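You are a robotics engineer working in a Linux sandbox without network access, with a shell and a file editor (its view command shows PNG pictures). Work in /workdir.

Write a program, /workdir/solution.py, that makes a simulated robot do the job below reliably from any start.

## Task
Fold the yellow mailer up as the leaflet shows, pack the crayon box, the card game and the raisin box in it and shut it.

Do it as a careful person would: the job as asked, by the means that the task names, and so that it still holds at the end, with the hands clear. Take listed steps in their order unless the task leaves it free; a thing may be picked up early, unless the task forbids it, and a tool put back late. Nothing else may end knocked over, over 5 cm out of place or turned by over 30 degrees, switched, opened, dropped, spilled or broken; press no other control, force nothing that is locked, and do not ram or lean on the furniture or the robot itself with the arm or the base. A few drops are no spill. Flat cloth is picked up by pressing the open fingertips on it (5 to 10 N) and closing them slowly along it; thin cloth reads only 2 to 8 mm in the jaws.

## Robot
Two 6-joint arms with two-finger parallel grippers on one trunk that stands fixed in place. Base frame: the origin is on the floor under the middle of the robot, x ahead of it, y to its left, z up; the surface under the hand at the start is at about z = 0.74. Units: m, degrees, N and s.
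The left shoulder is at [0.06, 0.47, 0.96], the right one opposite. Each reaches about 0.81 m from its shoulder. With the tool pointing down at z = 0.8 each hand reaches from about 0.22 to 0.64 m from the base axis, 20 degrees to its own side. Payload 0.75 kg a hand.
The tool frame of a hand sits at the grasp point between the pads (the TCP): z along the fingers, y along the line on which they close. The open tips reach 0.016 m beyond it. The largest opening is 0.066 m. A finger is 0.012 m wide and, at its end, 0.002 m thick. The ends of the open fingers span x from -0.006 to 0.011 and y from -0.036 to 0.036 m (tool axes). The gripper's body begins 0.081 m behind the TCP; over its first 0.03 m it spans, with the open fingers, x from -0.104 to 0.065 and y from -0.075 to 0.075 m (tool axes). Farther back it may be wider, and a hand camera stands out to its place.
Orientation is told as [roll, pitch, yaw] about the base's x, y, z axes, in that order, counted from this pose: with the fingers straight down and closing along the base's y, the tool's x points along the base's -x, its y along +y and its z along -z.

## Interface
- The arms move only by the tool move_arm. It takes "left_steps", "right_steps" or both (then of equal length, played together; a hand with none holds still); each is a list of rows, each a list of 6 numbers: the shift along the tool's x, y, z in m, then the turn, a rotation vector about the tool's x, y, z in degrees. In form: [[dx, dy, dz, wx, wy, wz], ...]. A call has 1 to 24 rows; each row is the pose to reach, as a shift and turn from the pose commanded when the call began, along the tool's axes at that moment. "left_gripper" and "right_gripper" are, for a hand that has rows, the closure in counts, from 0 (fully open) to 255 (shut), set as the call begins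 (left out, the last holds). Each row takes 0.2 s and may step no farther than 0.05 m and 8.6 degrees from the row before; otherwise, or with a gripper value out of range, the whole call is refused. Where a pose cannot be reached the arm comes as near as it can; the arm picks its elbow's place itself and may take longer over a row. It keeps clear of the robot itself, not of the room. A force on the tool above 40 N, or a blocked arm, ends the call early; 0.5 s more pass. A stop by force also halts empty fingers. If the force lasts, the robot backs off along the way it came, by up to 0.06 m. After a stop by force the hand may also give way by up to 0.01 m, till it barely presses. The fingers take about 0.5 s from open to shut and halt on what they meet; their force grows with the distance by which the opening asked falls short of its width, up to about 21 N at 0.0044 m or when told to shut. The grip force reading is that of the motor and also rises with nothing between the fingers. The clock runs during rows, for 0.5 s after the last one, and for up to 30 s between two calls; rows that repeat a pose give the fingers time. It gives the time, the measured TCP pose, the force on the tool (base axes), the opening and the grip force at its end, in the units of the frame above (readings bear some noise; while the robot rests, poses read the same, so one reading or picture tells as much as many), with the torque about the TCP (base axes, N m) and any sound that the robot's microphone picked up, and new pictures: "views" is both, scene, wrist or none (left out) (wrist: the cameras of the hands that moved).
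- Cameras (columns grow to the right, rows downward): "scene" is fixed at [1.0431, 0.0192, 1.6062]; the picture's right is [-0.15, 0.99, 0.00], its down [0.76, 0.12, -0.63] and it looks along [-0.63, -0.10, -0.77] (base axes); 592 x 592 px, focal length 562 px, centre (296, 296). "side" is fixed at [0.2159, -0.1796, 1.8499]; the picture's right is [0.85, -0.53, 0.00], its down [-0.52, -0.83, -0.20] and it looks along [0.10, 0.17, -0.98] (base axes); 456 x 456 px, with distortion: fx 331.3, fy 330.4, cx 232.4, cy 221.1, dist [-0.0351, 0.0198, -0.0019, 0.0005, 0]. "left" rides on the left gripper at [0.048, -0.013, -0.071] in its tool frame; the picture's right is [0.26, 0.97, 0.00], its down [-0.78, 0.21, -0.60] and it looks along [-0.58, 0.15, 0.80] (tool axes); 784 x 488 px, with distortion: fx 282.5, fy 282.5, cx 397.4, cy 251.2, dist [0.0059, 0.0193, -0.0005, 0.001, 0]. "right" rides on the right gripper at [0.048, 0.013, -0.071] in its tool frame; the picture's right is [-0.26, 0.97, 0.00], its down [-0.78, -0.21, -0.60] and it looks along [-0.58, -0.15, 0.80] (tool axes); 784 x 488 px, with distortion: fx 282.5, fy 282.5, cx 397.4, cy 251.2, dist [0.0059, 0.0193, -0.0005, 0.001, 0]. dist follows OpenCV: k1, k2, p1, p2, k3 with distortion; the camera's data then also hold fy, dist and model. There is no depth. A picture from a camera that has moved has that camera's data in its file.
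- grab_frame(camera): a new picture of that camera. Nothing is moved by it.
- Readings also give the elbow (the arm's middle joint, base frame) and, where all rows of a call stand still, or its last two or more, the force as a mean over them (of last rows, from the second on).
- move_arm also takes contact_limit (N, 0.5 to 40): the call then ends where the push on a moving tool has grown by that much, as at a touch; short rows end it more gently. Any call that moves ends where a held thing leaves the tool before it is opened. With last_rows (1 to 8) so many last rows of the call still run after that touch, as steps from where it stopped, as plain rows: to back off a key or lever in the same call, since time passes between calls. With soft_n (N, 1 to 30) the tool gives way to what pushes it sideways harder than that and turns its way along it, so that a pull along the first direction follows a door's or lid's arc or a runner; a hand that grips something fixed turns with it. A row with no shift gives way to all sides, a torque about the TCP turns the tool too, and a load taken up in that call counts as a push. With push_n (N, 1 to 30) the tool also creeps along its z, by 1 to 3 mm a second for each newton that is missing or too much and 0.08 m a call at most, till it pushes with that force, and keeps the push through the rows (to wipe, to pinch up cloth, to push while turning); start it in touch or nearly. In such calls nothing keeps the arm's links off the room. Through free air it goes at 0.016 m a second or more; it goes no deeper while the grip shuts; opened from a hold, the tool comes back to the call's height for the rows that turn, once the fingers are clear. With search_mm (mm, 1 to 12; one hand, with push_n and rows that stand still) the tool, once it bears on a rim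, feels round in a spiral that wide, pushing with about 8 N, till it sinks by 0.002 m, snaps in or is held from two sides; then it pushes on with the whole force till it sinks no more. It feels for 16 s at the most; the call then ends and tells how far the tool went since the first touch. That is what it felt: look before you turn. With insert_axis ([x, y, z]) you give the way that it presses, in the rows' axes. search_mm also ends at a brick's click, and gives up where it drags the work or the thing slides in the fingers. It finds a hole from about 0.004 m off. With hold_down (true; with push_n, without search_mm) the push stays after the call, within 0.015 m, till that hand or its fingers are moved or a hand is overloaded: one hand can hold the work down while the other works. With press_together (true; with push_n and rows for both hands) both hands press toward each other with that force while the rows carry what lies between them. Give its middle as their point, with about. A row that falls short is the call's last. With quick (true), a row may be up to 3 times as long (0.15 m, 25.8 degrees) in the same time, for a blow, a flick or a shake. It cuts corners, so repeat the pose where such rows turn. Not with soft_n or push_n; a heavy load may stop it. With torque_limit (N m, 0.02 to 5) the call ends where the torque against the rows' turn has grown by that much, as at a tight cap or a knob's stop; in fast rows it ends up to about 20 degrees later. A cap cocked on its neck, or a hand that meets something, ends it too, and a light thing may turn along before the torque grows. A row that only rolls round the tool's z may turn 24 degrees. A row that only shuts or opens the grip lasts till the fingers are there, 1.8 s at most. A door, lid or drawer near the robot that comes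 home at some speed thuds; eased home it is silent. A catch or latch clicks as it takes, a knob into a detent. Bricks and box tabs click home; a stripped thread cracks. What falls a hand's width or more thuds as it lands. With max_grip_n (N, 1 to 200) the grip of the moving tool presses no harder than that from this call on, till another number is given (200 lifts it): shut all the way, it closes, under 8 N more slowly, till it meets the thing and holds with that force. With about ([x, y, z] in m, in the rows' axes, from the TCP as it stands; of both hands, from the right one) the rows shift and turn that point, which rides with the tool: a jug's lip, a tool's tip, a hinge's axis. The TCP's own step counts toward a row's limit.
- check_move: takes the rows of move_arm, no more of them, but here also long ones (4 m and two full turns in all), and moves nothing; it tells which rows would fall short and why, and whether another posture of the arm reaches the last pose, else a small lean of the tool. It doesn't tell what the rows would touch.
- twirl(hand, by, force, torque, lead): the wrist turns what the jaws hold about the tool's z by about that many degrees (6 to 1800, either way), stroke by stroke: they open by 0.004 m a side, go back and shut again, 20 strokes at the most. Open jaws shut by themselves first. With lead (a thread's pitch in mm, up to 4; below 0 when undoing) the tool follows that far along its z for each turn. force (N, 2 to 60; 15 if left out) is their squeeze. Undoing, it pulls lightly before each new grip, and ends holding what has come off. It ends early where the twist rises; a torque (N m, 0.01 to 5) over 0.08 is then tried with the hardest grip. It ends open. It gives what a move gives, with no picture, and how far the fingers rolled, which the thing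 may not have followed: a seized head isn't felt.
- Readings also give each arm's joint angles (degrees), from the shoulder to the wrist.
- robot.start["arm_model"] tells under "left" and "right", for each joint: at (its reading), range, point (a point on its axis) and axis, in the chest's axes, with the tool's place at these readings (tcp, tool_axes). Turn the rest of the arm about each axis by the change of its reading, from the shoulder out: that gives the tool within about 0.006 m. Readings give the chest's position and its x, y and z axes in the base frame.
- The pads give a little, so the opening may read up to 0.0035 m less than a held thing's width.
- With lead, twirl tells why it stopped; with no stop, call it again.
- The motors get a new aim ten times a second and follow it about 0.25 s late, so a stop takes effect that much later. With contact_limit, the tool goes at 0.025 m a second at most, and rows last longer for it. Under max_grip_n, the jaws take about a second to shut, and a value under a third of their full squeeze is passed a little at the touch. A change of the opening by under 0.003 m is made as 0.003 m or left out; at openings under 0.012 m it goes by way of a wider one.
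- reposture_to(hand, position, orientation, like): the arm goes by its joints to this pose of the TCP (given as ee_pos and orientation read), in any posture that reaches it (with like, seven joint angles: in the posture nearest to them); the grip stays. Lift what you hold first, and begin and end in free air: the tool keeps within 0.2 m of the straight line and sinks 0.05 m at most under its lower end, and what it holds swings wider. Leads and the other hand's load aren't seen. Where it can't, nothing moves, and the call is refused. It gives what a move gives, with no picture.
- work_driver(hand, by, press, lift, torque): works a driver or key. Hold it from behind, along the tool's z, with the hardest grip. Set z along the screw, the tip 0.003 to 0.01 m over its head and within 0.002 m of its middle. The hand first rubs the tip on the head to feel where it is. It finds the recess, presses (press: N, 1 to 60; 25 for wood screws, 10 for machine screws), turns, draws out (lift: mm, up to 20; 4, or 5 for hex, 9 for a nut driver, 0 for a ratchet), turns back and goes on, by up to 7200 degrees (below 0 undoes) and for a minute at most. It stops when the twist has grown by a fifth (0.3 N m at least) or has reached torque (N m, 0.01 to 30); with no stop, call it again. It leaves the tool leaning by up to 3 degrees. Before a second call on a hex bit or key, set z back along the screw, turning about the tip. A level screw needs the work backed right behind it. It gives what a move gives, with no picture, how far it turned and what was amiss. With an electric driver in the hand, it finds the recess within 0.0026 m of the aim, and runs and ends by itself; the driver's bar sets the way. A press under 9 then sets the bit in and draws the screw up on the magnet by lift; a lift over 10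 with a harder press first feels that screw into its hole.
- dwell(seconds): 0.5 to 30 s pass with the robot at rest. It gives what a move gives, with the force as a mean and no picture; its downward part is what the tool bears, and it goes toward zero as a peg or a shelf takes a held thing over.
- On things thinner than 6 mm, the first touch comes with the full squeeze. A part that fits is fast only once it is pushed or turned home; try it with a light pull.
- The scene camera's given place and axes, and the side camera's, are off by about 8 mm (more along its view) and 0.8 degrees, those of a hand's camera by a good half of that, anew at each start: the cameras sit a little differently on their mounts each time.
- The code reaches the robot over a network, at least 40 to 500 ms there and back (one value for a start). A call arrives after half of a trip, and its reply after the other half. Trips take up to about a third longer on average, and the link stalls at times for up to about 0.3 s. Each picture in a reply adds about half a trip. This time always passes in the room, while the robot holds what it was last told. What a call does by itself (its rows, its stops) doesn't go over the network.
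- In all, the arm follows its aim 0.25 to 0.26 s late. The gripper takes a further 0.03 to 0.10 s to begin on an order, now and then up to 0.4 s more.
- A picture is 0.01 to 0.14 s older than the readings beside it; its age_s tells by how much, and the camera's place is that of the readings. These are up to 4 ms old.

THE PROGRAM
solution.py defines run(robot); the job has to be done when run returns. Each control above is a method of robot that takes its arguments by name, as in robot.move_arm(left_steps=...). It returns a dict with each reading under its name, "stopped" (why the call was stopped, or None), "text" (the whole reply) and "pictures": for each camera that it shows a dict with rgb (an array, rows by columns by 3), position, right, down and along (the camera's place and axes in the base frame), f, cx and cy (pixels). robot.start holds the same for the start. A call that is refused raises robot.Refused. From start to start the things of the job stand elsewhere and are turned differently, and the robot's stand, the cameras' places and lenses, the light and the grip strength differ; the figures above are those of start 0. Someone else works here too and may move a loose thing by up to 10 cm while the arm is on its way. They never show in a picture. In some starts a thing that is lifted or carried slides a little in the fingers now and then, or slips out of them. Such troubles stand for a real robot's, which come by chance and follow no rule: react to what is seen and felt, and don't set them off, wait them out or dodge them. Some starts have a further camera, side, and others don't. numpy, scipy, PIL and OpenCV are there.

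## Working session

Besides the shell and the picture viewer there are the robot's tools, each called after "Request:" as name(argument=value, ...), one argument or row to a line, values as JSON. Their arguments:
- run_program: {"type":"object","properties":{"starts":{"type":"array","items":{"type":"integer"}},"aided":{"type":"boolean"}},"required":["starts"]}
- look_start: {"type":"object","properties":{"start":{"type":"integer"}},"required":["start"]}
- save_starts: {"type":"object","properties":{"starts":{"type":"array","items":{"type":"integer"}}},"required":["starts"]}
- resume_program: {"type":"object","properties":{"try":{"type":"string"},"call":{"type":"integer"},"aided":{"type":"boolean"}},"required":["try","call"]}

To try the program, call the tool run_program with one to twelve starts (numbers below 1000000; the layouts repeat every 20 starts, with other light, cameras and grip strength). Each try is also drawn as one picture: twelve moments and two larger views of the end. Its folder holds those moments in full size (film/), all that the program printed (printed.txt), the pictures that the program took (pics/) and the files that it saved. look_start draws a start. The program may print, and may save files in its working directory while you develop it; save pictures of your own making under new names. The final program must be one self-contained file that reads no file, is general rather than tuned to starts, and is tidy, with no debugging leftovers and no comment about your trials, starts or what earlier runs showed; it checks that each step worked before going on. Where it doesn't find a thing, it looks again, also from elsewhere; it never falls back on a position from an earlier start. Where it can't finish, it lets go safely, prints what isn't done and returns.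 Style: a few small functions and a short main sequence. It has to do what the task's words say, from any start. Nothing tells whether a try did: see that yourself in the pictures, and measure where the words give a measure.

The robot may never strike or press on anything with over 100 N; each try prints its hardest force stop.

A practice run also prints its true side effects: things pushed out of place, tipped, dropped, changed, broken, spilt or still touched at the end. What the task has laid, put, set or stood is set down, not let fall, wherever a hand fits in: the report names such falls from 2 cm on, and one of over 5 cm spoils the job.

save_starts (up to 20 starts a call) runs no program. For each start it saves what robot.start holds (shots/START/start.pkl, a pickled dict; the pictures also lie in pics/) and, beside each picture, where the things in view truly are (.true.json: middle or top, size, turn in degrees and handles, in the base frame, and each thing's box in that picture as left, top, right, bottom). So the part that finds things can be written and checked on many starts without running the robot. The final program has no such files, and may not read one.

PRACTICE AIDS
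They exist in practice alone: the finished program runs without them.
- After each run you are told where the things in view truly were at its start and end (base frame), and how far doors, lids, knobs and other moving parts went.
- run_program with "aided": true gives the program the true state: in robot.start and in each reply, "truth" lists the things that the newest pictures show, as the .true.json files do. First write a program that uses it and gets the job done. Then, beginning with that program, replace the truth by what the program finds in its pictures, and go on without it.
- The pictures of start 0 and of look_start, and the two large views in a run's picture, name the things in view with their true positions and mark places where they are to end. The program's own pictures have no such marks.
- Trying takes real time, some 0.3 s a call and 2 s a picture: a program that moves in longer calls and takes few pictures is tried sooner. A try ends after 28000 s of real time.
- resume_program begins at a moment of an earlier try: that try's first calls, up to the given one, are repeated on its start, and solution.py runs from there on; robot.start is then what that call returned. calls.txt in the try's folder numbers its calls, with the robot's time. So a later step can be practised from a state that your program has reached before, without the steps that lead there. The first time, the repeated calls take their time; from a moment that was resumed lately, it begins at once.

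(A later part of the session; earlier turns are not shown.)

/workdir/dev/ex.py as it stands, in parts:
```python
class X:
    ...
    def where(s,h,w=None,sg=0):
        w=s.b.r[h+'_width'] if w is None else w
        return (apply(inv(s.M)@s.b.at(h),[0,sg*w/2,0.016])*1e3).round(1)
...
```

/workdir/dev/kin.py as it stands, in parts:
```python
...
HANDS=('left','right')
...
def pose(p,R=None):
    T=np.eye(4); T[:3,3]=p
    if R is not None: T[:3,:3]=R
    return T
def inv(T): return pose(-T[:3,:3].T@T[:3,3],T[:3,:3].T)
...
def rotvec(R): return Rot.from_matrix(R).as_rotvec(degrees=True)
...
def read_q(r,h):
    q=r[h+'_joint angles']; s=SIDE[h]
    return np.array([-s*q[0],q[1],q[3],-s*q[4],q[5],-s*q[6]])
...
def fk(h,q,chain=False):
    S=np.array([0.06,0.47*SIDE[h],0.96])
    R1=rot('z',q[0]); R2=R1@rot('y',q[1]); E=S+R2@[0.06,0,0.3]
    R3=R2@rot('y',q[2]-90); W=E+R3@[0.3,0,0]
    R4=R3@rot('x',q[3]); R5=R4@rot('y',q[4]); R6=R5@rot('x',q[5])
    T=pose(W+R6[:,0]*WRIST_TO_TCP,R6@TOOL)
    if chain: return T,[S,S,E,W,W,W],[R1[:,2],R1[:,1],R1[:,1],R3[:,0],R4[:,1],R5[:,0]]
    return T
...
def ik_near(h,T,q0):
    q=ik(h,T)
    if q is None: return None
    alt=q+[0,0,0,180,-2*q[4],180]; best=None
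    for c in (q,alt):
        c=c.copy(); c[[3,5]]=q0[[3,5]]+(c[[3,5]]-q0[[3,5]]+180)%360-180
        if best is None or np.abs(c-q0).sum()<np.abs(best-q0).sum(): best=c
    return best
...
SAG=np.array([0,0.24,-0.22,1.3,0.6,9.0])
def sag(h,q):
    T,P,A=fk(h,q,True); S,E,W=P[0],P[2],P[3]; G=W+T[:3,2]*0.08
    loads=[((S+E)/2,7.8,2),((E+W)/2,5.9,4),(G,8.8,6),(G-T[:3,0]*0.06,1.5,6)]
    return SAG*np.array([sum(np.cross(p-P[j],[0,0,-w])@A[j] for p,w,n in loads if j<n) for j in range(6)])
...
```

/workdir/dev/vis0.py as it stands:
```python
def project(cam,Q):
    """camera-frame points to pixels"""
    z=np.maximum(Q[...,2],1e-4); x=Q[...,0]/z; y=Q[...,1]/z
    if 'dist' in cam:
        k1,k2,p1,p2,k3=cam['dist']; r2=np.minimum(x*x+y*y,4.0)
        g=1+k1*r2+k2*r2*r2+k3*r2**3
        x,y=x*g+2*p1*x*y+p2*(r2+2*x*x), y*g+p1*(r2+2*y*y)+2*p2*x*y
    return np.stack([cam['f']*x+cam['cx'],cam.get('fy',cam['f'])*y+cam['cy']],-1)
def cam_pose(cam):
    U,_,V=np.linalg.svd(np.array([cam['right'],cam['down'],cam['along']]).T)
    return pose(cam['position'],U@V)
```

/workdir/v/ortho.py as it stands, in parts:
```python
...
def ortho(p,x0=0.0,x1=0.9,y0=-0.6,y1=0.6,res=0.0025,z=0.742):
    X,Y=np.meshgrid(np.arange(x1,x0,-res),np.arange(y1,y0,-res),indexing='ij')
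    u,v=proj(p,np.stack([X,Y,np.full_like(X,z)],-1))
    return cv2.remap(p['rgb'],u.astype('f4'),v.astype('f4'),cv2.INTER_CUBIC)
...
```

```bash
cd /workdir/dev; cat > an.py <<'E'
exec(open('kin.py').read()); exec(open('vis0.py').read())
from scipy.optimize import least_squares
F=pickle.load(open('fits.pkl','rb'))
def delta(x): return pose(x[:3],Rot.from_rotvec(x[3:]).as_matrix())
def logp(T): return np.r_[T[:3,3],Rot.from_matrix(T[:3,:3]).as_rotvec()]
for run in ('010_start2','010_start3'):
  for h in HANDS:
    D=[f for f in F if f[0]==run and f[2]==h and f[3][1]>100 and f[3][2]<1]
    Q=np.array([read_q({h+'_joint angles':f[5]},h) for f in D]); Cf=[f[3][0] for f in D]; Cr=[f[4] for f in D]; T=[f[6] for f in D]; dn=np.array([f[7] for f in D])
    Q=np.array([ik_near(h,t,q) for t,q in zip(T,Q)])
    mount=[inv(t)@c for t,c in zip(T,Cr)]
    print(run,h,len(D),'mount sd',np.std([logp(inv(mount[0])@m) for m in mount],0))
    e=np.array([np.r_[cf[:3,3]-cr[:3,3],rotvec(cf[:3,:3]@cr[:3,:3].T)/1e3] for cf,cr in zip(Cf,Cr)])*1e3
    print(' raw mean',e.mean(0).round(1),'sd',e.std(0).round(1))
    def tau(q): return sag(h,q)/np.where(SAG==0,1,SAG)
    TA=np.array([tau(q) for q in Q])
    def model(x,i,use):
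        dq=x[6:12]*use[0]+x[12:18]*TA[i]*use[1]+x[18:24]*dn[i]*use[2]+x[24:30]*np.sign(TA[i])*use[3]
        return delta(x[30:36]*[1,1,1,0,0,1]*use[4])@fk(h,Q[i]+np.degrees(dq))@inv(fk(h,Q[i]))@T[i]@delta(x[:6])@mount[i]
    for use in ([0,0,0,0,0],[1,0,0,0,0],[1,0,0,0,1],[1,1,0,0,1],[1,0,1,0,1],[1,0,0,1,1],[1,1,1,1,1]):
        def res(x,pr=True):
            r=np.array([np.r_[(model(x,i,use)[:3,3]-Cf[i][:3,3])*1e3,rotvec(model(x,i,use)[:3,:3]@Cf[i][:3,:3].T)*3] for i in range(len(D))])
            return np.r_[r.ravel(),x*30] if pr else r/[1,1,1,3,3,3]
        s=least_squares(res,np.zeros(36),loss='soft_l1',max_nfev=8)
        print(' ',use,'rms',np.sqrt((res(s.x,False)**2).mean(0)).round(2))
    x=s.x
    print('   mount',(x[:3]*1e3).round(1),np.degrees(x[3:6]).round(2),'off',np.degrees(x[6:12]).round(2),'\n   flex',np.degrees(x[12:18]).round(2),'dir',np.degrees(x[18:24]).round(2),'sgn',np.degrees(x[24:30]).round(2),'base',(x[30:33]*1e3).round(1),np.degrees(x[35]).round(2))
    print('   tau mean',TA.mean(0),'sd',TA.std(0))
E
time python3 an.py
```

```text
010_start2 left 36 mount sd [0.0001 0.0002 0.0002 0.0011 0.0015 0.0009]
 raw mean [-0.8 -2.3  0.7  1.3 -0.9 -2.2] sd [2.6 2.1 2.1 0.4 0.4 0.4]
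  [0, 0, 0, 0, 0] rms [2.79 1.95 1.96 1.03 0.89 0.75]
  [1, 0, 0, 0, 0] rms [2.31 1.36 1.55 0.35 0.36 0.32]
  [1, 0, 0, 0, 1] rms [2.29 1.46 1.51 0.39 0.36 0.4 ]
  [1, 1, 0, 0, 1] rms [2.3  1.88 1.57 0.45 0.43 0.48]
  [1, 0, 1, 0, 1] rms [2.26 1.9  1.5  0.34 0.4  0.37]
  [1, 0, 0, 1, 1] rms [2.4  2.05 1.44 0.35 0.39 0.37]
  [1, 1, 1, 1, 1] rms [2.42 1.54 1.37 0.36 0.46 0.4 ]
   mount [-1.7  0.7  0.2] [-0.4   0.11  0.47] off [-0.28 -0.04 -0.04  1.    0.08  0.47] 
   flex [-0.    0.04  0.09  0.19 -0.   -0.  ] dir [-0.04 -0.03  0.05  0.01 -0.03  0.07] sgn [-0.   -0.04 -0.04  0.49  0.05  0.02] base [-1.1 -1.9  3.4] -0.25
   tau mean [ 0.      6.5673  3.3324  0.2401 -0.0144 -0.0075] sd [0.     0.9517 0.3083 0.1768 0.1566 0.0356]
010_start2 right 36 mount sd [0.0002 0.0001 0.0002 0.0014 0.0012 0.001 ]
 raw mean [ 0.3  1.8  0.3  1.3 -2.1  2.2] sd [1.6 1.7 2.  1.2 1.1 0.7]
  [0, 0, 0, 0, 0] rms [1.23 1.21 1.81 1.2  0.83 0.62]
  [1, 0, 0, 0, 0] rms [1.42 0.93 1.64 0.8  0.57 0.44]
  [1, 0, 0, 0, 1] rms [1.5  1.31 1.57 0.63 0.63 0.76]
  [1, 1, 0, 0, 1] rms [1.46 1.22 1.74 0.8  0.61 0.48]
  [1, 0, 1, 0, 1] rms [1.49 1.29 1.5  0.62 0.67 0.94]
  [1, 0, 0, 1, 1] rms [1.53 1.27 1.58 0.83 0.57 0.48]
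  [1, 1, 1, 1, 1] rms [1.32 1.5  1.76 1.06 0.75 0.9 ]
   mount [-2.   0.8  1.2] [-0.06 -0.08 -0.57] off [ 0.35 -0.07 -0.09 -0.11 -0.13 -0.57] 
   flex [-0.   -0.06 -0.28  0.03  0.04  0.  ] dir [-0.04  0.06 -0.07 -0.05  0.03  0.12] sgn [-0.   -0.07 -0.09  0.11  0.07  0.1 ] base [-3.6 -5.6 -7.2] 0.23
   tau mean [ 0.      6.5198  3.3513 -0.2813 -0.0597 -0.0055] sd [0.     1.0518 0.3705 0.1501 0.2449 0.0344]
010_start3 left 36 mount sd [0.0001 0.0002 0.0001 0.0005 0.0006 0.0005]
 raw mean [ 2.  -1.3  0.4 -1.3  2.2  2.2] sd [4.3 4.2 3.2 0.6 0.3 0.4]
  [0, 0, 0, 0, 0] rms [3.65 3.71 2.75 1.44 0.89 0.53]
  [1, 0, 0, 0, 0] rms [1.55 3.66 1.63 0.48 0.34 1.12]
  [1, 0, 0, 0, 1] rms [1.73 3.86 1.89 0.93 0.81 0.32]
  [1, 1, 0, 0, 1] rms [1.72 4.01 1.75 0.99 0.67 0.35]
  [1, 0, 1, 0, 1] rms [1.94 3.66 1.77 0.95 0.88 0.31]
  [1, 0, 0, 1, 1] rms [1.82 3.81 1.84 0.62 0.74 0.48]
  [1, 1, 1, 1, 1] rms [1.95 3.58 1.65 0.65 0.7  0.48]
   mount [-2.4 -2.2  2.6] [ 0.24 -0.19 -0.52] off [ 0.4   0.03  0.01 -0.84  0.21 -0.52] 
   flex [-0.   -0.03  0.16 -0.25 -0.    0.  ] dir [-0.08 -0.1  -0.07  0.02 -0.01 -0.06] sgn [-0.    0.03  0.01 -0.69 -0.02  0.02] base [ 5.4 -2.4  2.1] 0.24
   tau mean [ 0.      6.5375  3.3428  0.2866 -0.0192 -0.0118] sd [0.     1.0059 0.29   0.1486 0.1768 0.0334]
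010_start3 right 34 mount sd [0.0002 0.0002 0.0001 0.0006 0.0006 0.0005]
 raw mean [ 1.7 -4.   1.8  0.2  1.6 -1.2] sd [2.4 2.7 2.7 0.8 0.4 0.5]
  [0, 0, 0, 0, 0] rms [3.34 3.86 2.86 0.87 0.97 0.46]
  [1, 0, 0, 0, 0] rms [2.24 2.58 2.37 0.46 0.26 0.26]
  [1, 0, 0, 0, 1] rms [2.04 2.4  2.3  0.49 0.46 0.27]
  [1, 1, 0, 0, 1] rms [1.96 2.41 2.35 0.58 0.32 0.33]
  [1, 0, 1, 0, 1] rms [2.06 2.39 2.3  0.53 0.46 0.27]
  [1, 0, 0, 1, 1] rms [2.02 2.35 2.28 0.57 0.33 0.28]
  [1, 1, 1, 1, 1] rms [2.   3.62 2.27 0.58 0.33 0.4 ]
   mount [-0.3  0.9  0.1] [-0.4   0.03  0.3 ] off [-0.23  0.01 -0.    0.6   0.49  0.3 ] 
   flex [-0.    0.01  0.13 -0.08 -0.04  0.  ] dir [ 0.03 -0.03 -0.03 -0.08 -0.   -0.01] sgn [ 0.    0.01 -0.   -0.26 -0.    0.04] base [3.9 1.3 4.1] -0.13
   tau mean [ 0.      6.3951  3.2875 -0.1771 -0.0256  0.0027] sd [0.     0.9643 0.3513 0.173  0.2266 0.037 ]
real	0m38.419s
user	0m38.495s
sys	0m0.056s
```

```bash
cd /workdir/dev; cat > an.py <<'E'
exec(open('kin.py').read()); exec(open('vis0.py').read())
F=pickle.load(open('fits.pkl','rb'))
def delta(x): return pose(x[:3],Rot.from_rotvec(x[3:]).as_matrix())
def logp(T): return np.r_[T[:3,3],Rot.from_matrix(T[:3,:3]).as_rotvec()]
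for run in ('010_start2','010_start3'):
  for h in HANDS:
    D=[f for f in F if f[0]==run and f[2]==h and f[3][1]>100 and f[3][2]<1]
    Q=np.array([read_q({h+'_joint angles':f[5]},h) for f in D]); Cf=[f[3][0] for f in D]; Cr=[f[4] for f in D]; T=[f[6] for f in D]; dn=np.array([f[7] for f in D])
    Q=np.array([ik_near(h,t,q) for t,q in zip(T,Q)])
    mount=[inv(t)@c for t,c in zip(T,Cr)]
    def tau(q): return sag(h,q)/np.where(SAG==0,1,SAG)
    TA=np.array([tau(q) for q in Q])
    def model(x,i):
        dq=x[6:12]+x[12:18]*TA[i]+x[18:24]*dn[i]+x[24:30]*np.tanh(TA[i]/.03)
        return delta(x[30:36]*[1,1,1,0,0,1])@fk(h,Q[i]+np.degrees(dq))@inv(fk(h,Q[i]))@T[i]@mount[i]@delta(x[:6])
    def res(x):
        out=[]
        for i in range(len(D)):
            m=model(x,i); out.append(np.r_[(m[:3,3]-Cf[i][:3,3])*1e3,rotvec(m[:3,:3]@Cf[i][:3,:3].T)*3])
        return np.ravel(out)
    r0=res(np.zeros(36)); J=np.array([(res(e*1e-4)-r0)/1e-4 for e in np.eye(36)]).T
    print(run,h,len(D))
    for use in ([0,0,0,0,0],[1,0,0,0,0],[1,0,0,0,1],[1,0,1,0,1],[1,0,0,1,1],[1,1,0,0,1],[1,1,1,1,1]):
        m=np.r_[np.ones(6),np.repeat(use,6)]>0; w=np.ones(len(r0))
        for it in range(6):
            x=np.zeros(36); A=J[:,m]; x[m]=-np.linalg.solve(A.T@(A*w[:,None])+np.eye(m.sum())*900,A.T@(w*r0)); r=r0+J@x; w=1/(1+(r/1.5)**2)
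        print(' ',use,'med',(1.48*np.median(np.abs(r.reshape(-1,6)),0)/[1,1,1,3,3,3]).round(2))
        if use in ([1,0,0,0,1],[1,1,1,1,1]):
          print('      mount',(x[:3]*1e3).round(1),np.degrees(x[3:6]).round(2),'off',np.degrees(x[6:12]).round(2),'base',(x[30:33]*1e3).round(1),np.degrees(x[35]).round(2))
    print('      flex',np.degrees(x[12:18]).round(2),'dir',np.degrees(x[18:24]).round(2),'sgn',np.degrees(x[24:30]).round(2))
E
time python3 an.py
```

```text
010_start2 left 36
  [0, 0, 0, 0, 0] med [2.47 1.78 1.58 0.98 1.19 0.49]
  [1, 0, 0, 0, 0] med [1.37 1.05 0.85 0.31 0.27 0.21]
  [1, 0, 0, 0, 1] med [1.34 0.92 0.91 0.27 0.23 0.17]
      mount [-0.9  2.3  0.8] [-0.07  0.02  0.41] off [-0.24  0.15 -0.17  1.97  0.38  0.28] base [-2.3 -2.1  1. ] -0.19
  [1, 0, 1, 0, 1] med [1.36 0.89 0.7  0.28 0.23 0.17]
  [1, 0, 0, 1, 1] med [1.17 0.94 0.87 0.24 0.24 0.13]
  [1, 1, 0, 0, 1] med [1.15 0.94 0.92 0.26 0.23 0.17]
  [1, 1, 1, 1, 1] med [1.19 0.99 0.74 0.27 0.25 0.15]
      mount [-0.9  1.9  1.3] [-0.16  0.01  0.44] off [-0.22 -0.01 -0.38  1.73  0.41  0.31] base [-2.  -2.2  1.8] -0.17
      flex [-0.    0.03  0.18  0.28  0.58 -0.12] dir [ 0.02 -0.01  0.04  0.01  0.    0.  ] sgn [-0.   -0.01 -0.38  0.24 -0.14  0.07]
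010_start2 right 36
  [0, 0, 0, 0, 0] med [1.22 1.25 1.49 1.08 0.63 0.48]
  [1, 0, 0, 0, 0] med [1.5  1.29 1.28 0.38 0.16 0.17]
  [1, 0, 0, 0, 1] med [1.46 0.49 1.06 0.22 0.16 0.14]
      mount [-0.3  0.2  2.4] [ 0.18  1.54 -1.39] off [-0.06  0.07 -0.52  1.32 -0.85 -2.17] base [-3.6 -2.  -0.6] -0.17
  [1, 0, 1, 0, 1] med [1.35 0.51 0.99 0.19 0.16 0.12]
  [1, 0, 0, 1, 1] med [1.2  0.55 1.11 0.15 0.18 0.16]
  [1, 1, 0, 0, 1] med [1.19 0.5  1.05 0.16 0.19 0.15]
  [1, 1, 1, 1, 1] med [1.18 0.56 1.   0.13 0.19 0.12]
      mount [-0.2  0.2  2.4] [ 0.2   1.61 -1.43] off [-0.08  0.18 -0.18  1.41 -0.96 -2.22] base [-3.5 -2.   0. ] -0.18
      flex [-0.   -0.03 -0.04 -0.23 -0.67  0.2 ] dir [-0.01 -0.02 -0.05  0.02 -0.04  0.01] sgn [-0.    0.18 -0.18  0.09  0.03 -0.04]
010_start3 left 36
  [0, 0, 0, 0, 0] med [4.24 2.27 3.58 1.79 0.59 0.52]
  [1, 0, 0, 0, 0] med [1.04 0.86 1.12 0.13 0.18 0.09]
  [1, 0, 0, 0, 1] med [1.09 0.41 0.68 0.16 0.15 0.07]
      mount [-3.5 -0.3  3.4] [-0.02  0.31 -0.35] off [ 0.46 -0.38  0.04 -2.2   1.42 -0.45] base [ 6.4 -0.3 -2.2] 0.29
  [1, 0, 1, 0, 1] med [1.11 0.4  0.7  0.18 0.15 0.09]
  [1, 0, 0, 1, 1] med [1.18 0.38 0.71 0.15 0.13 0.12]
  [1, 1, 0, 0, 1] med [1.18 0.4  0.87 0.12 0.15 0.08]
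  [1, 1, 1, 1, 1] med [1.13 0.42 0.82 0.14 0.17 0.07]
      mount [-3.5 -0.1  3. ] [-0.02  0.32 -0.35] off [ 0.44 -0.01 -0.18 -2.13  1.34 -0.45] base [ 5.9 -0.1 -1.8] 0.28
      flex [-0.   -0.03  0.08 -0.62 -0.42 -0.08] dir [-0.02 -0.02 -0.02 -0.05 -0.01  0.03] sgn [-0.   -0.01 -0.18  0.1   0.02 -0.09]
010_start3 right 34
  [0, 0, 0, 0, 0] med [2.2  4.2  1.97 0.55 0.91 0.28]
  [1, 0, 0, 0, 0] med [0.82 1.04 1.16 0.17 0.29 0.16]
  [1, 0, 0, 0, 1] med [0.86 0.71 1.03 0.22 0.24 0.13]
      mount [ 0.4  0.9 -1.1] [0.17 0.27 0.49] off [-0.27 -0.05  0.29  1.01  0.98  0.27] base [ 4.2 -1.   0.9] -0.16
  [1, 0, 1, 0, 1] med [0.81 0.67 0.99 0.22 0.28 0.13]
  [1, 0, 0, 1, 1] med [0.88 0.7  1.01 0.21 0.22 0.12]
  [1, 1, 0, 0, 1] med [0.93 0.82 0.9  0.23 0.21 0.13]
  [1, 1, 1, 1, 1] med [0.84 0.71 0.9  0.21 0.22 0.15]
      mount [ 0.4  1.  -1.2] [0.2  0.3  0.46] off [-0.29  0.    0.02  1.03  0.9   0.23] base [ 4.3 -0.7  1.2] -0.18
      flex [-0.   -0.01  0.1  -0.1  -0.43  0.05] dir [ 0.01 -0.    0.01 -0.02 -0.02  0.01] sgn [-0.    0.    0.02 -0.   -0.    0.02]
real	0m0.999s
user	0m1.160s
sys	0m0.032s
```

```bash
cd /workdir; python3 - <<'E'
import json,glob,pickle,numpy as np
for s in range(20):
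    T={}
    for f in glob.glob(f'shots/{s}/pics/*.true.json'):
        for x in json.load(open(f))['things']: T[x['name']]=x
    m=T['yellow mailer']
    print(s,m['centre'],m['yaw'],m['size'],m['foot_top_z'],'|',*[f"{T[n]['centre'][:2]} {T[n]['yaw']:.0f} {T[n]['size'][0]}" if n in T else '-' for n in ('crayon box','card game','raisin box')],[n for n in T if 'mailer' not in n and n not in ('crayon box','card game','raisin box')])
E
python3 -c "import mujoco" ; pip list 2>/dev/null | head -30; cat v/ortho.py; cat dev/mont
```

```text
0 [0.373, -0.103, 0.741] -65.0 [0.196, 0.113, 0.003] [0.74, 0.743] | [0.285, 0.28] 108 0.092 [0.255, -0.371] 83 0.085 [0.454, -0.432] 100 0.062 []
1 [0.297, -0.001, 0.741] -112.0 [0.196, 0.113, 0.003] [0.74, 0.743] | [0.231, 0.279] 15 0.092 [0.225, -0.329] -58 0.085 [0.421, -0.37] 61 0.062 []
2 [0.303, 0.027, 0.741] -87.0 [0.196, 0.113, 0.003] [0.74, 0.743] | [0.398, 0.423] 151 0.092 [0.283, -0.342] 83 0.085 [0.567, -0.177] -57 0.062 []
3 [0.31, -0.009, 0.741] -100.0 [0.196, 0.113, 0.003] [0.74, 0.743] | [0.559, 0.247] -109 0.092 [0.413, -0.28] 49 0.085 [0.525, -0.274] -29 0.062 []
4 [0.267, 0.053, 0.741] -87.0 [0.196, 0.113, 0.003] [0.74, 0.743] | [0.384, 0.382] 67 0.092 [0.338, -0.318] -125 0.085 [0.435, -0.309] -94 0.062 []
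5 [0.306, 0.016, 0.741] -91.0 [0.196, 0.113, 0.003] [0.74, 0.743] | [0.295, 0.349] 131 0.092 [0.327, -0.329] 75 0.085 [0.545, -0.326] -33 0.062 []
6 [0.338, -0.107, 0.741] -76.0 [0.196, 0.113, 0.003] [0.74, 0.743] | [0.606, 0.119] 8 0.092 [0.588, -0.311] 124 0.085 [0.496, -0.445] -109 0.062 []
7 [0.323, -0.015, 0.741] -64.0 [0.196, 0.113, 0.003] [0.74, 0.743] | [0.55, 0.311] -83 0.092 [0.479, -0.306] -117 0.085 [0.337, -0.317] 166 0.062 []
8 [0.323, -0.035, 0.741] -111.0 [0.196, 0.113, 0.003] [0.74, 0.743] | [0.41, 0.299] -139 0.092 [0.43, -0.316] -33 0.085 [0.517, -0.446] -147 0.062 []
9 [0.267, 0.078, 0.741] -91.0 [0.196, 0.113, 0.003] [0.74, 0.743] | [0.246, 0.414] -144 0.092 [0.313, -0.228] -21 0.085 [0.448, -0.166] 113 0.062 []
10 [0.251, -0.051, 0.741] -72.0 [0.196, 0.113, 0.003] [0.74, 0.743] | [0.493, 0.281] 102 0.092 [0.475, -0.212] -38 0.085 [0.387, -0.406] -136 0.062 []
11 [0.254, -0.016, 0.741] -112.0 [0.196, 0.113, 0.003] [0.74, 0.743] | [0.417, 0.402] 21 0.092 [0.294, -0.364] -20 0.085 [0.453, -0.304] 40 0.062 []
12 [0.403, 0.085, 0.741] -35.0 [0.196, 0.113, 0.003] [0.74, 0.743] | [0.273, 0.314] 160 0.092 [0.404, -0.192] 153 0.085 [0.292, -0.419] -159 0.062 []
13 [0.367, 0.006, 0.741] 37.0 [0.196, 0.113, 0.003] [0.74, 0.743] | [0.382, 0.331] -28 0.092 [0.444, -0.31] 25 0.085 [0.457, -0.162] -160 0.062 []
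14 [0.286, -0.207, 0.741] -104.0 [0.196, 0.113, 0.003] [0.74, 0.743] | [0.478, 0.149] -173 0.092 [0.238, -0.524] 126 0.085 [0.453, -0.454] -52 0.062 []
15 [0.358, 0.079, 0.741] -105.0 [0.196, 0.113, 0.003] [0.74, 0.743] | [0.355, 0.44] 179 0.092 [0.525, -0.183] 63 0.085 [0.428, -0.269] 51 0.062 []
16 [0.35, 0.145, 0.741] 146.0 [0.196, 0.113, 0.003] [0.74, 0.743] | [0.357, 0.363] -25 0.092 [0.551, -0.341] -67 0.085 [0.368, -0.368] 21 0.062 []
17 [0.31, 0.07, 0.741] -109.0 [0.196, 0.113, 0.003] [0.74, 0.743] | [0.268, 0.429] 149 0.092 [0.309, -0.238] 167 0.085 [0.447, -0.254] -57 0.062 []
18 [0.379, 0.028, 0.741] -133.0 [0.196, 0.113, 0.003] [0.74, 0.743] | [0.286, 0.387] -1 0.092 [0.306, -0.326] -35 0.085 [0.41, -0.293] 162 0.062 []
19 [0.307, 0.051, 0.741] -115.0 [0.196, 0.113, 0.003] [0.74, 0.743] | [0.319, 0.377] -26 0.092 [0.305, -0.22] -122 0.085 [0.459, -0.206] 16 0.062 []
import pickle,numpy as np,cv2,json,glob
def proj(p,P):
    d=P-p['position']
    z=d@p['along']; x=d@p['right']/z; y=d@p['down']/z
    if 'dist' in p:
        k1,k2,p1,p2,k3=p['dist']; r2=x*x+y*y
        g=1+k1*r2+k2*r2*r2+k3*r2**3
        x,y=x*g+2*p1*x*y+p2*(r2+2*x*x), y*g+p1*(r2+2*y*y)+2*p2*x*y
    u=p['f']*x+p['cx']; v=p.get('fy',p['f'])*y+p['cy']
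    u=np.where(z>0,u,-1)
    return u,v
def ortho(p,x0=0.0,x1=0.9,y0=-0.6,y1=0.6,res=0.0025,z=0.742):
    X,Y=np.meshgrid(np.arange(x1,x0,-res),np.arange(y1,y0,-res),indexing='ij')
    u,v=proj(p,np.stack([X,Y,np.full_like(X,z)],-1))
    return cv2.remap(p['rgb'],u.astype('f4'),v.astype('f4'),cv2.INTER_CUBIC)
if __name__=='__main__':
    ims=[]
    for s in range(20):
        st=pickle.load(open(f'shots/{s}/start.pkl','rb'))
        im=ortho(st['pictures']['side']).copy()
        cv2.putText(im,str(s),(5,25),0,1,(255,0,0),2)
        ims.append(im)
    W=np.vstack([np.hstack(ims[i*4:i*4+4]) for i in range(5)])
    cv2.imwrite('v/o.png',W[...,::-1])
#!/usr/bin/env python3
# mont cols scale files...
import sys
from PIL import Image, ImageDraw
c=int(sys.argv[1]); k=float(sys.argv[2]); fs=sys.argv[3:]
ims=[Image.open(f).convert('RGB') for f in fs]; ims=[i.resize((int(i.width*k),int(i.height*k)),Image.LANCZOS) for i in ims]
w=max(i.width for i in ims); h=max(i.height for i in ims)
W=Image.new('RGB',(w*c,h*((len(ims)+c-1)//c)))
for n,(i,f) in enumerate(zip(ims,fs)):
    ImageDraw.Draw(i).text((3,3),f.split('/')[-1],fill=(255,0,0)); W.paste(i,((n%c)*w,(n//c)*h))
W.save('/workdir/v/a.png')
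```

```bash
cd /workdir; cat runs/007_start5/printed.txt | cut -c1-170 | head -40; cat runs/008_start5/printed.txt | cut -c1-170 | head -50
```

```text
('push', 55) RBE=45 | [0.317, 0.012, 0.742] -88.0 t0
18  r at [ 412.8 -116.8  800. ] err [ 11.8 -12.    7.9] [ 0.4 -0.5 -1.3] F [-5.3, -12.4, 7.2] w 0.0301
('rel', 55) RBE=16 | [0.317, 0.012, 0.742] -88.0 t0
20  r at [ 413.7 -130.3  778.2] err [ 12.7 -12.7   2.8] [ 0.4 -0.6 -1.7] F [4.5, -4.0, 3.9] w 0.0304
('push', 70) RBE=61 | [0.318, 0.011, 0.742] -87.0 t0
22  r at [ 412.4 -104.6  808.3] err [11.4 -7.9 12. ] [ 1.  -0.5 -1.4] F [-3.5, -8.5, 6.9] w 0.0294
('rel', 70) RBE=17 | [0.318, 0.011, 0.742] -87.0 t0
24  r at [ 409.1 -125.7  777.1] err [ 8.1 -8.1  1.7] [ 0.3 -0.3 -1.2] F [2.0, -0.9, 2.2] w 0.0301
('push', 90) RBE=22 | [0.318, 0.011, 0.742] -87.0 t0
26  r at [400.1 -86.4 798.5] err [-0.9 -1.7  0.1] [0.  0.2 0. ] F [-6.4, -5.2, 3.4] w 0.0301
('rel', 90) RBE=17 | [0.318, 0.011, 0.742] -87.0 t0
28  r at [ 400.8 -118.4  776.8] err [-0.2 -0.8  1.4] [ 0.6 -0.2  0.1] F [2.3, 1.1, 2.7] w 0.0299
('push', 110) RBE=22 | [0.318, 0.011, 0.742] -87.0 t0
30  r at [399.  -74.6 796. ] err [-2.  -1.9 -0.3] [ 0.1 -0.3  0.1] F [-5.5, -4.3, 4.1] w 0.0301
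('rel', 110) RBE=16 | [0.318, 0.011, 0.742] -87.0 t0
32  r at [ 400.4 -118.8  776.4] err [-0.6 -1.2  1. ] [0.5 0.1 0.1] F [1.5, 1.3, 3.5] w 0.0301
('push', 130) RBE=22 | [0.318, 0.011, 0.742] -87.0 t0
34  r at [400.2 -63.8 790.4] err [-0.8 -1.6  0.2] [ 0.   0.2 -0.2] F [-6.3, -5.3, 3.9] w 0.0301
('rel', 130) RBE=18 | [0.318, 0.011, 0.742] -87.0 t0
36  r at [ 401.1 -117.4  776.7] err [0.1 0.2 1.3] [0.4 0.1 0.2] F [1.0, 1.6, 3.3] w 0.0299
('push', 150) RBE=22 | [0.318, 0.011, 0.742] -87.0 t0
38  r at [400.3 -55.9 781.8] err [-0.7 -1.5  0.9] [ 0.2  0.1 -0.3] F [-5.5, -5.3, 4.1] w 0.0301
('rel', 150) RBE=18 | [0.318, 0.011, 0.742] -87.0 t0
40  r at [ 401.4 -117.3  776.9] err [0.4 0.3 1.5] [ 0.3  0.1 -0.2] F [1.6, 1.6, 2.9] w 0.0301
wait RBE=18 | [0.318, 0.011, 0.742] -87.0 t0
42  r at [ 401.2 -117.5  776.7] err [0.2 0.1 1.3] [ 0.3  0.1 -0.2] F [1.3, 1.5, 3.2] w 0.0299
off RBE=25 | [0.313, 0.011, 0.742] -90.0 t0
18  r at [ 401.6 -154.1  768. ] err [0.6 0.6 2.1] [ 0.2 -0.  -0.2] F [-5.1, -2.6, 4.1] w 0.0301
under RBE=25 | [0.313, 0.011, 0.742] -90.0 t0
20  r at [ 400.3 -118.1  766.5] err [-0.7 -0.4  0.6] [ 0.2  0.4 -0.2] F [-5.2, -3.6, 3.5] w 0.0301
('push', 60) RBE=57 | [0.313, 0.011, 0.742] -90.0 t0
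22  r at [ 401.7 -104.8  789.9] err [ 0.7 -4.1 -1.2] [-0.1  0.1 -0.2] F [-0.1, -2.1, -6.3] w 0.0302
('rel', 60) RBE=28 | [0.313, 0.011, 0.742] -90.0 t0
24  r at [ 400.6 -117.2  769.6] err [-0.4 -1.   0.6] [ 0.1 -0.1 -0.1] F [0.5, 1.1, 2.2] w 0.0301
('push', 90) RBE=83 | [0.313, 0.011, 0.742] -90.0 t0
26  r at [402.1 -89.9 794.6] err [ 1.1 -5.2 -0.8] [-0.1  0.   0. ] F [-5.5, -6.1, 3.5] w 0.0301
('rel', 90) RBE=41 | [0.313, 0.011, 0.742] -90.0 t0
28  r at [ 400.8 -116.8  770. ] err [-0.2 -0.6  1. ] [ 0.3 -0.1  0.2] F [1.9, 0.5, 2.8] w 0.0301
('push', 110) RBE=104 | [0.313, 0.011, 0.742] -90.0 t0
30  r at [401.9 -78.5 793.3] err [ 0.9 -4.7 -0.2] [ 0.   0.  -0.5] F [-5.8, -6.3, 2.5] w 0.0301
('rel', 110) RBE=52 | [0.313, 0.011, 0.742] -90.0 t0
32  r at [ 400.2 -117.9  770. ] err [-0.8 -1.7  1. ] [ 0.3 -0.1 -0.1] F [1.3, 0.9, 3.2] w 0.0301
('push', 130) RBE=124 | [0.313, 0.011, 0.742] -90.0 t0
34  r at [402.9 -68.1 788.4] err [ 1.9 -4.   0.5] [-0.1  0.  -0.4] F [-6.1, -6.4, 4.9] w 0.0301
('rel', 130) RBE=60 | [0.313, 0.011, 0.742] -90.0 t0
36  r at [ 400.2 -117.   770.9] err [-0.8 -0.8  1.9] [ 0.4 -0.2  0.1] F [1.7, 0.5, 2.9] w 0.0301
('push', 150) RBE=146 | [0.314, 0.011, 0.742] -90.0 t0
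38  r at [402.4 -59.1 781.2] err [ 1.4 -2.1  1.8] [ 0.3  0.1 -0.1] F [-5.4, -6.2, 4.3] w 0.0301
('rel', 150) RBE=58 | [0.314, 0.011, 0.742] -90.0 t0
40  r at [ 400.9 -117.1  769.2] err [-0.1 -0.9  0.2] [0.3 0.1 0.1] F [1.2, 1.3, 3.5] w 0.0301
wait RBE=58 | [0.314, 0.011, 0.742] -90.0 t0
42  r at [ 400.9 -117.1  769.1] err [-0.1 -0.9  0.1] [0.3 0.1 0.1] F [1.1, 0.9, 3.1] w 0.0301
```

```bash
cd /workdir; python3 - <<'E'
import sys; sys.path.insert(0,'v')
from ortho import *
ims=[]
for s in range(20):
    st=pickle.load(open(f'shots/{s}/start.pkl','rb'))
    im=ortho(st['pictures']['side'],0.12,0.9,-.48,.48,.003).copy()
    for x in (.2,.4,.6,.8):
        for y in (-.4,-.2,0,.2,.4): cv2.circle(im,(int((.48-y)/.003),int((.9-x)/.003)),2,(255,0,0),-1)
    cv2.putText(im,str(s),(5,25),0,.8,(255,0,0),2)
    ims.append(im)
W=np.vstack([np.hstack(ims[i*5:i*5+5]) for i in range(4)])
cv2.imwrite('v/o.png',W[...,::-1])
E
```

```text
(no output)
```

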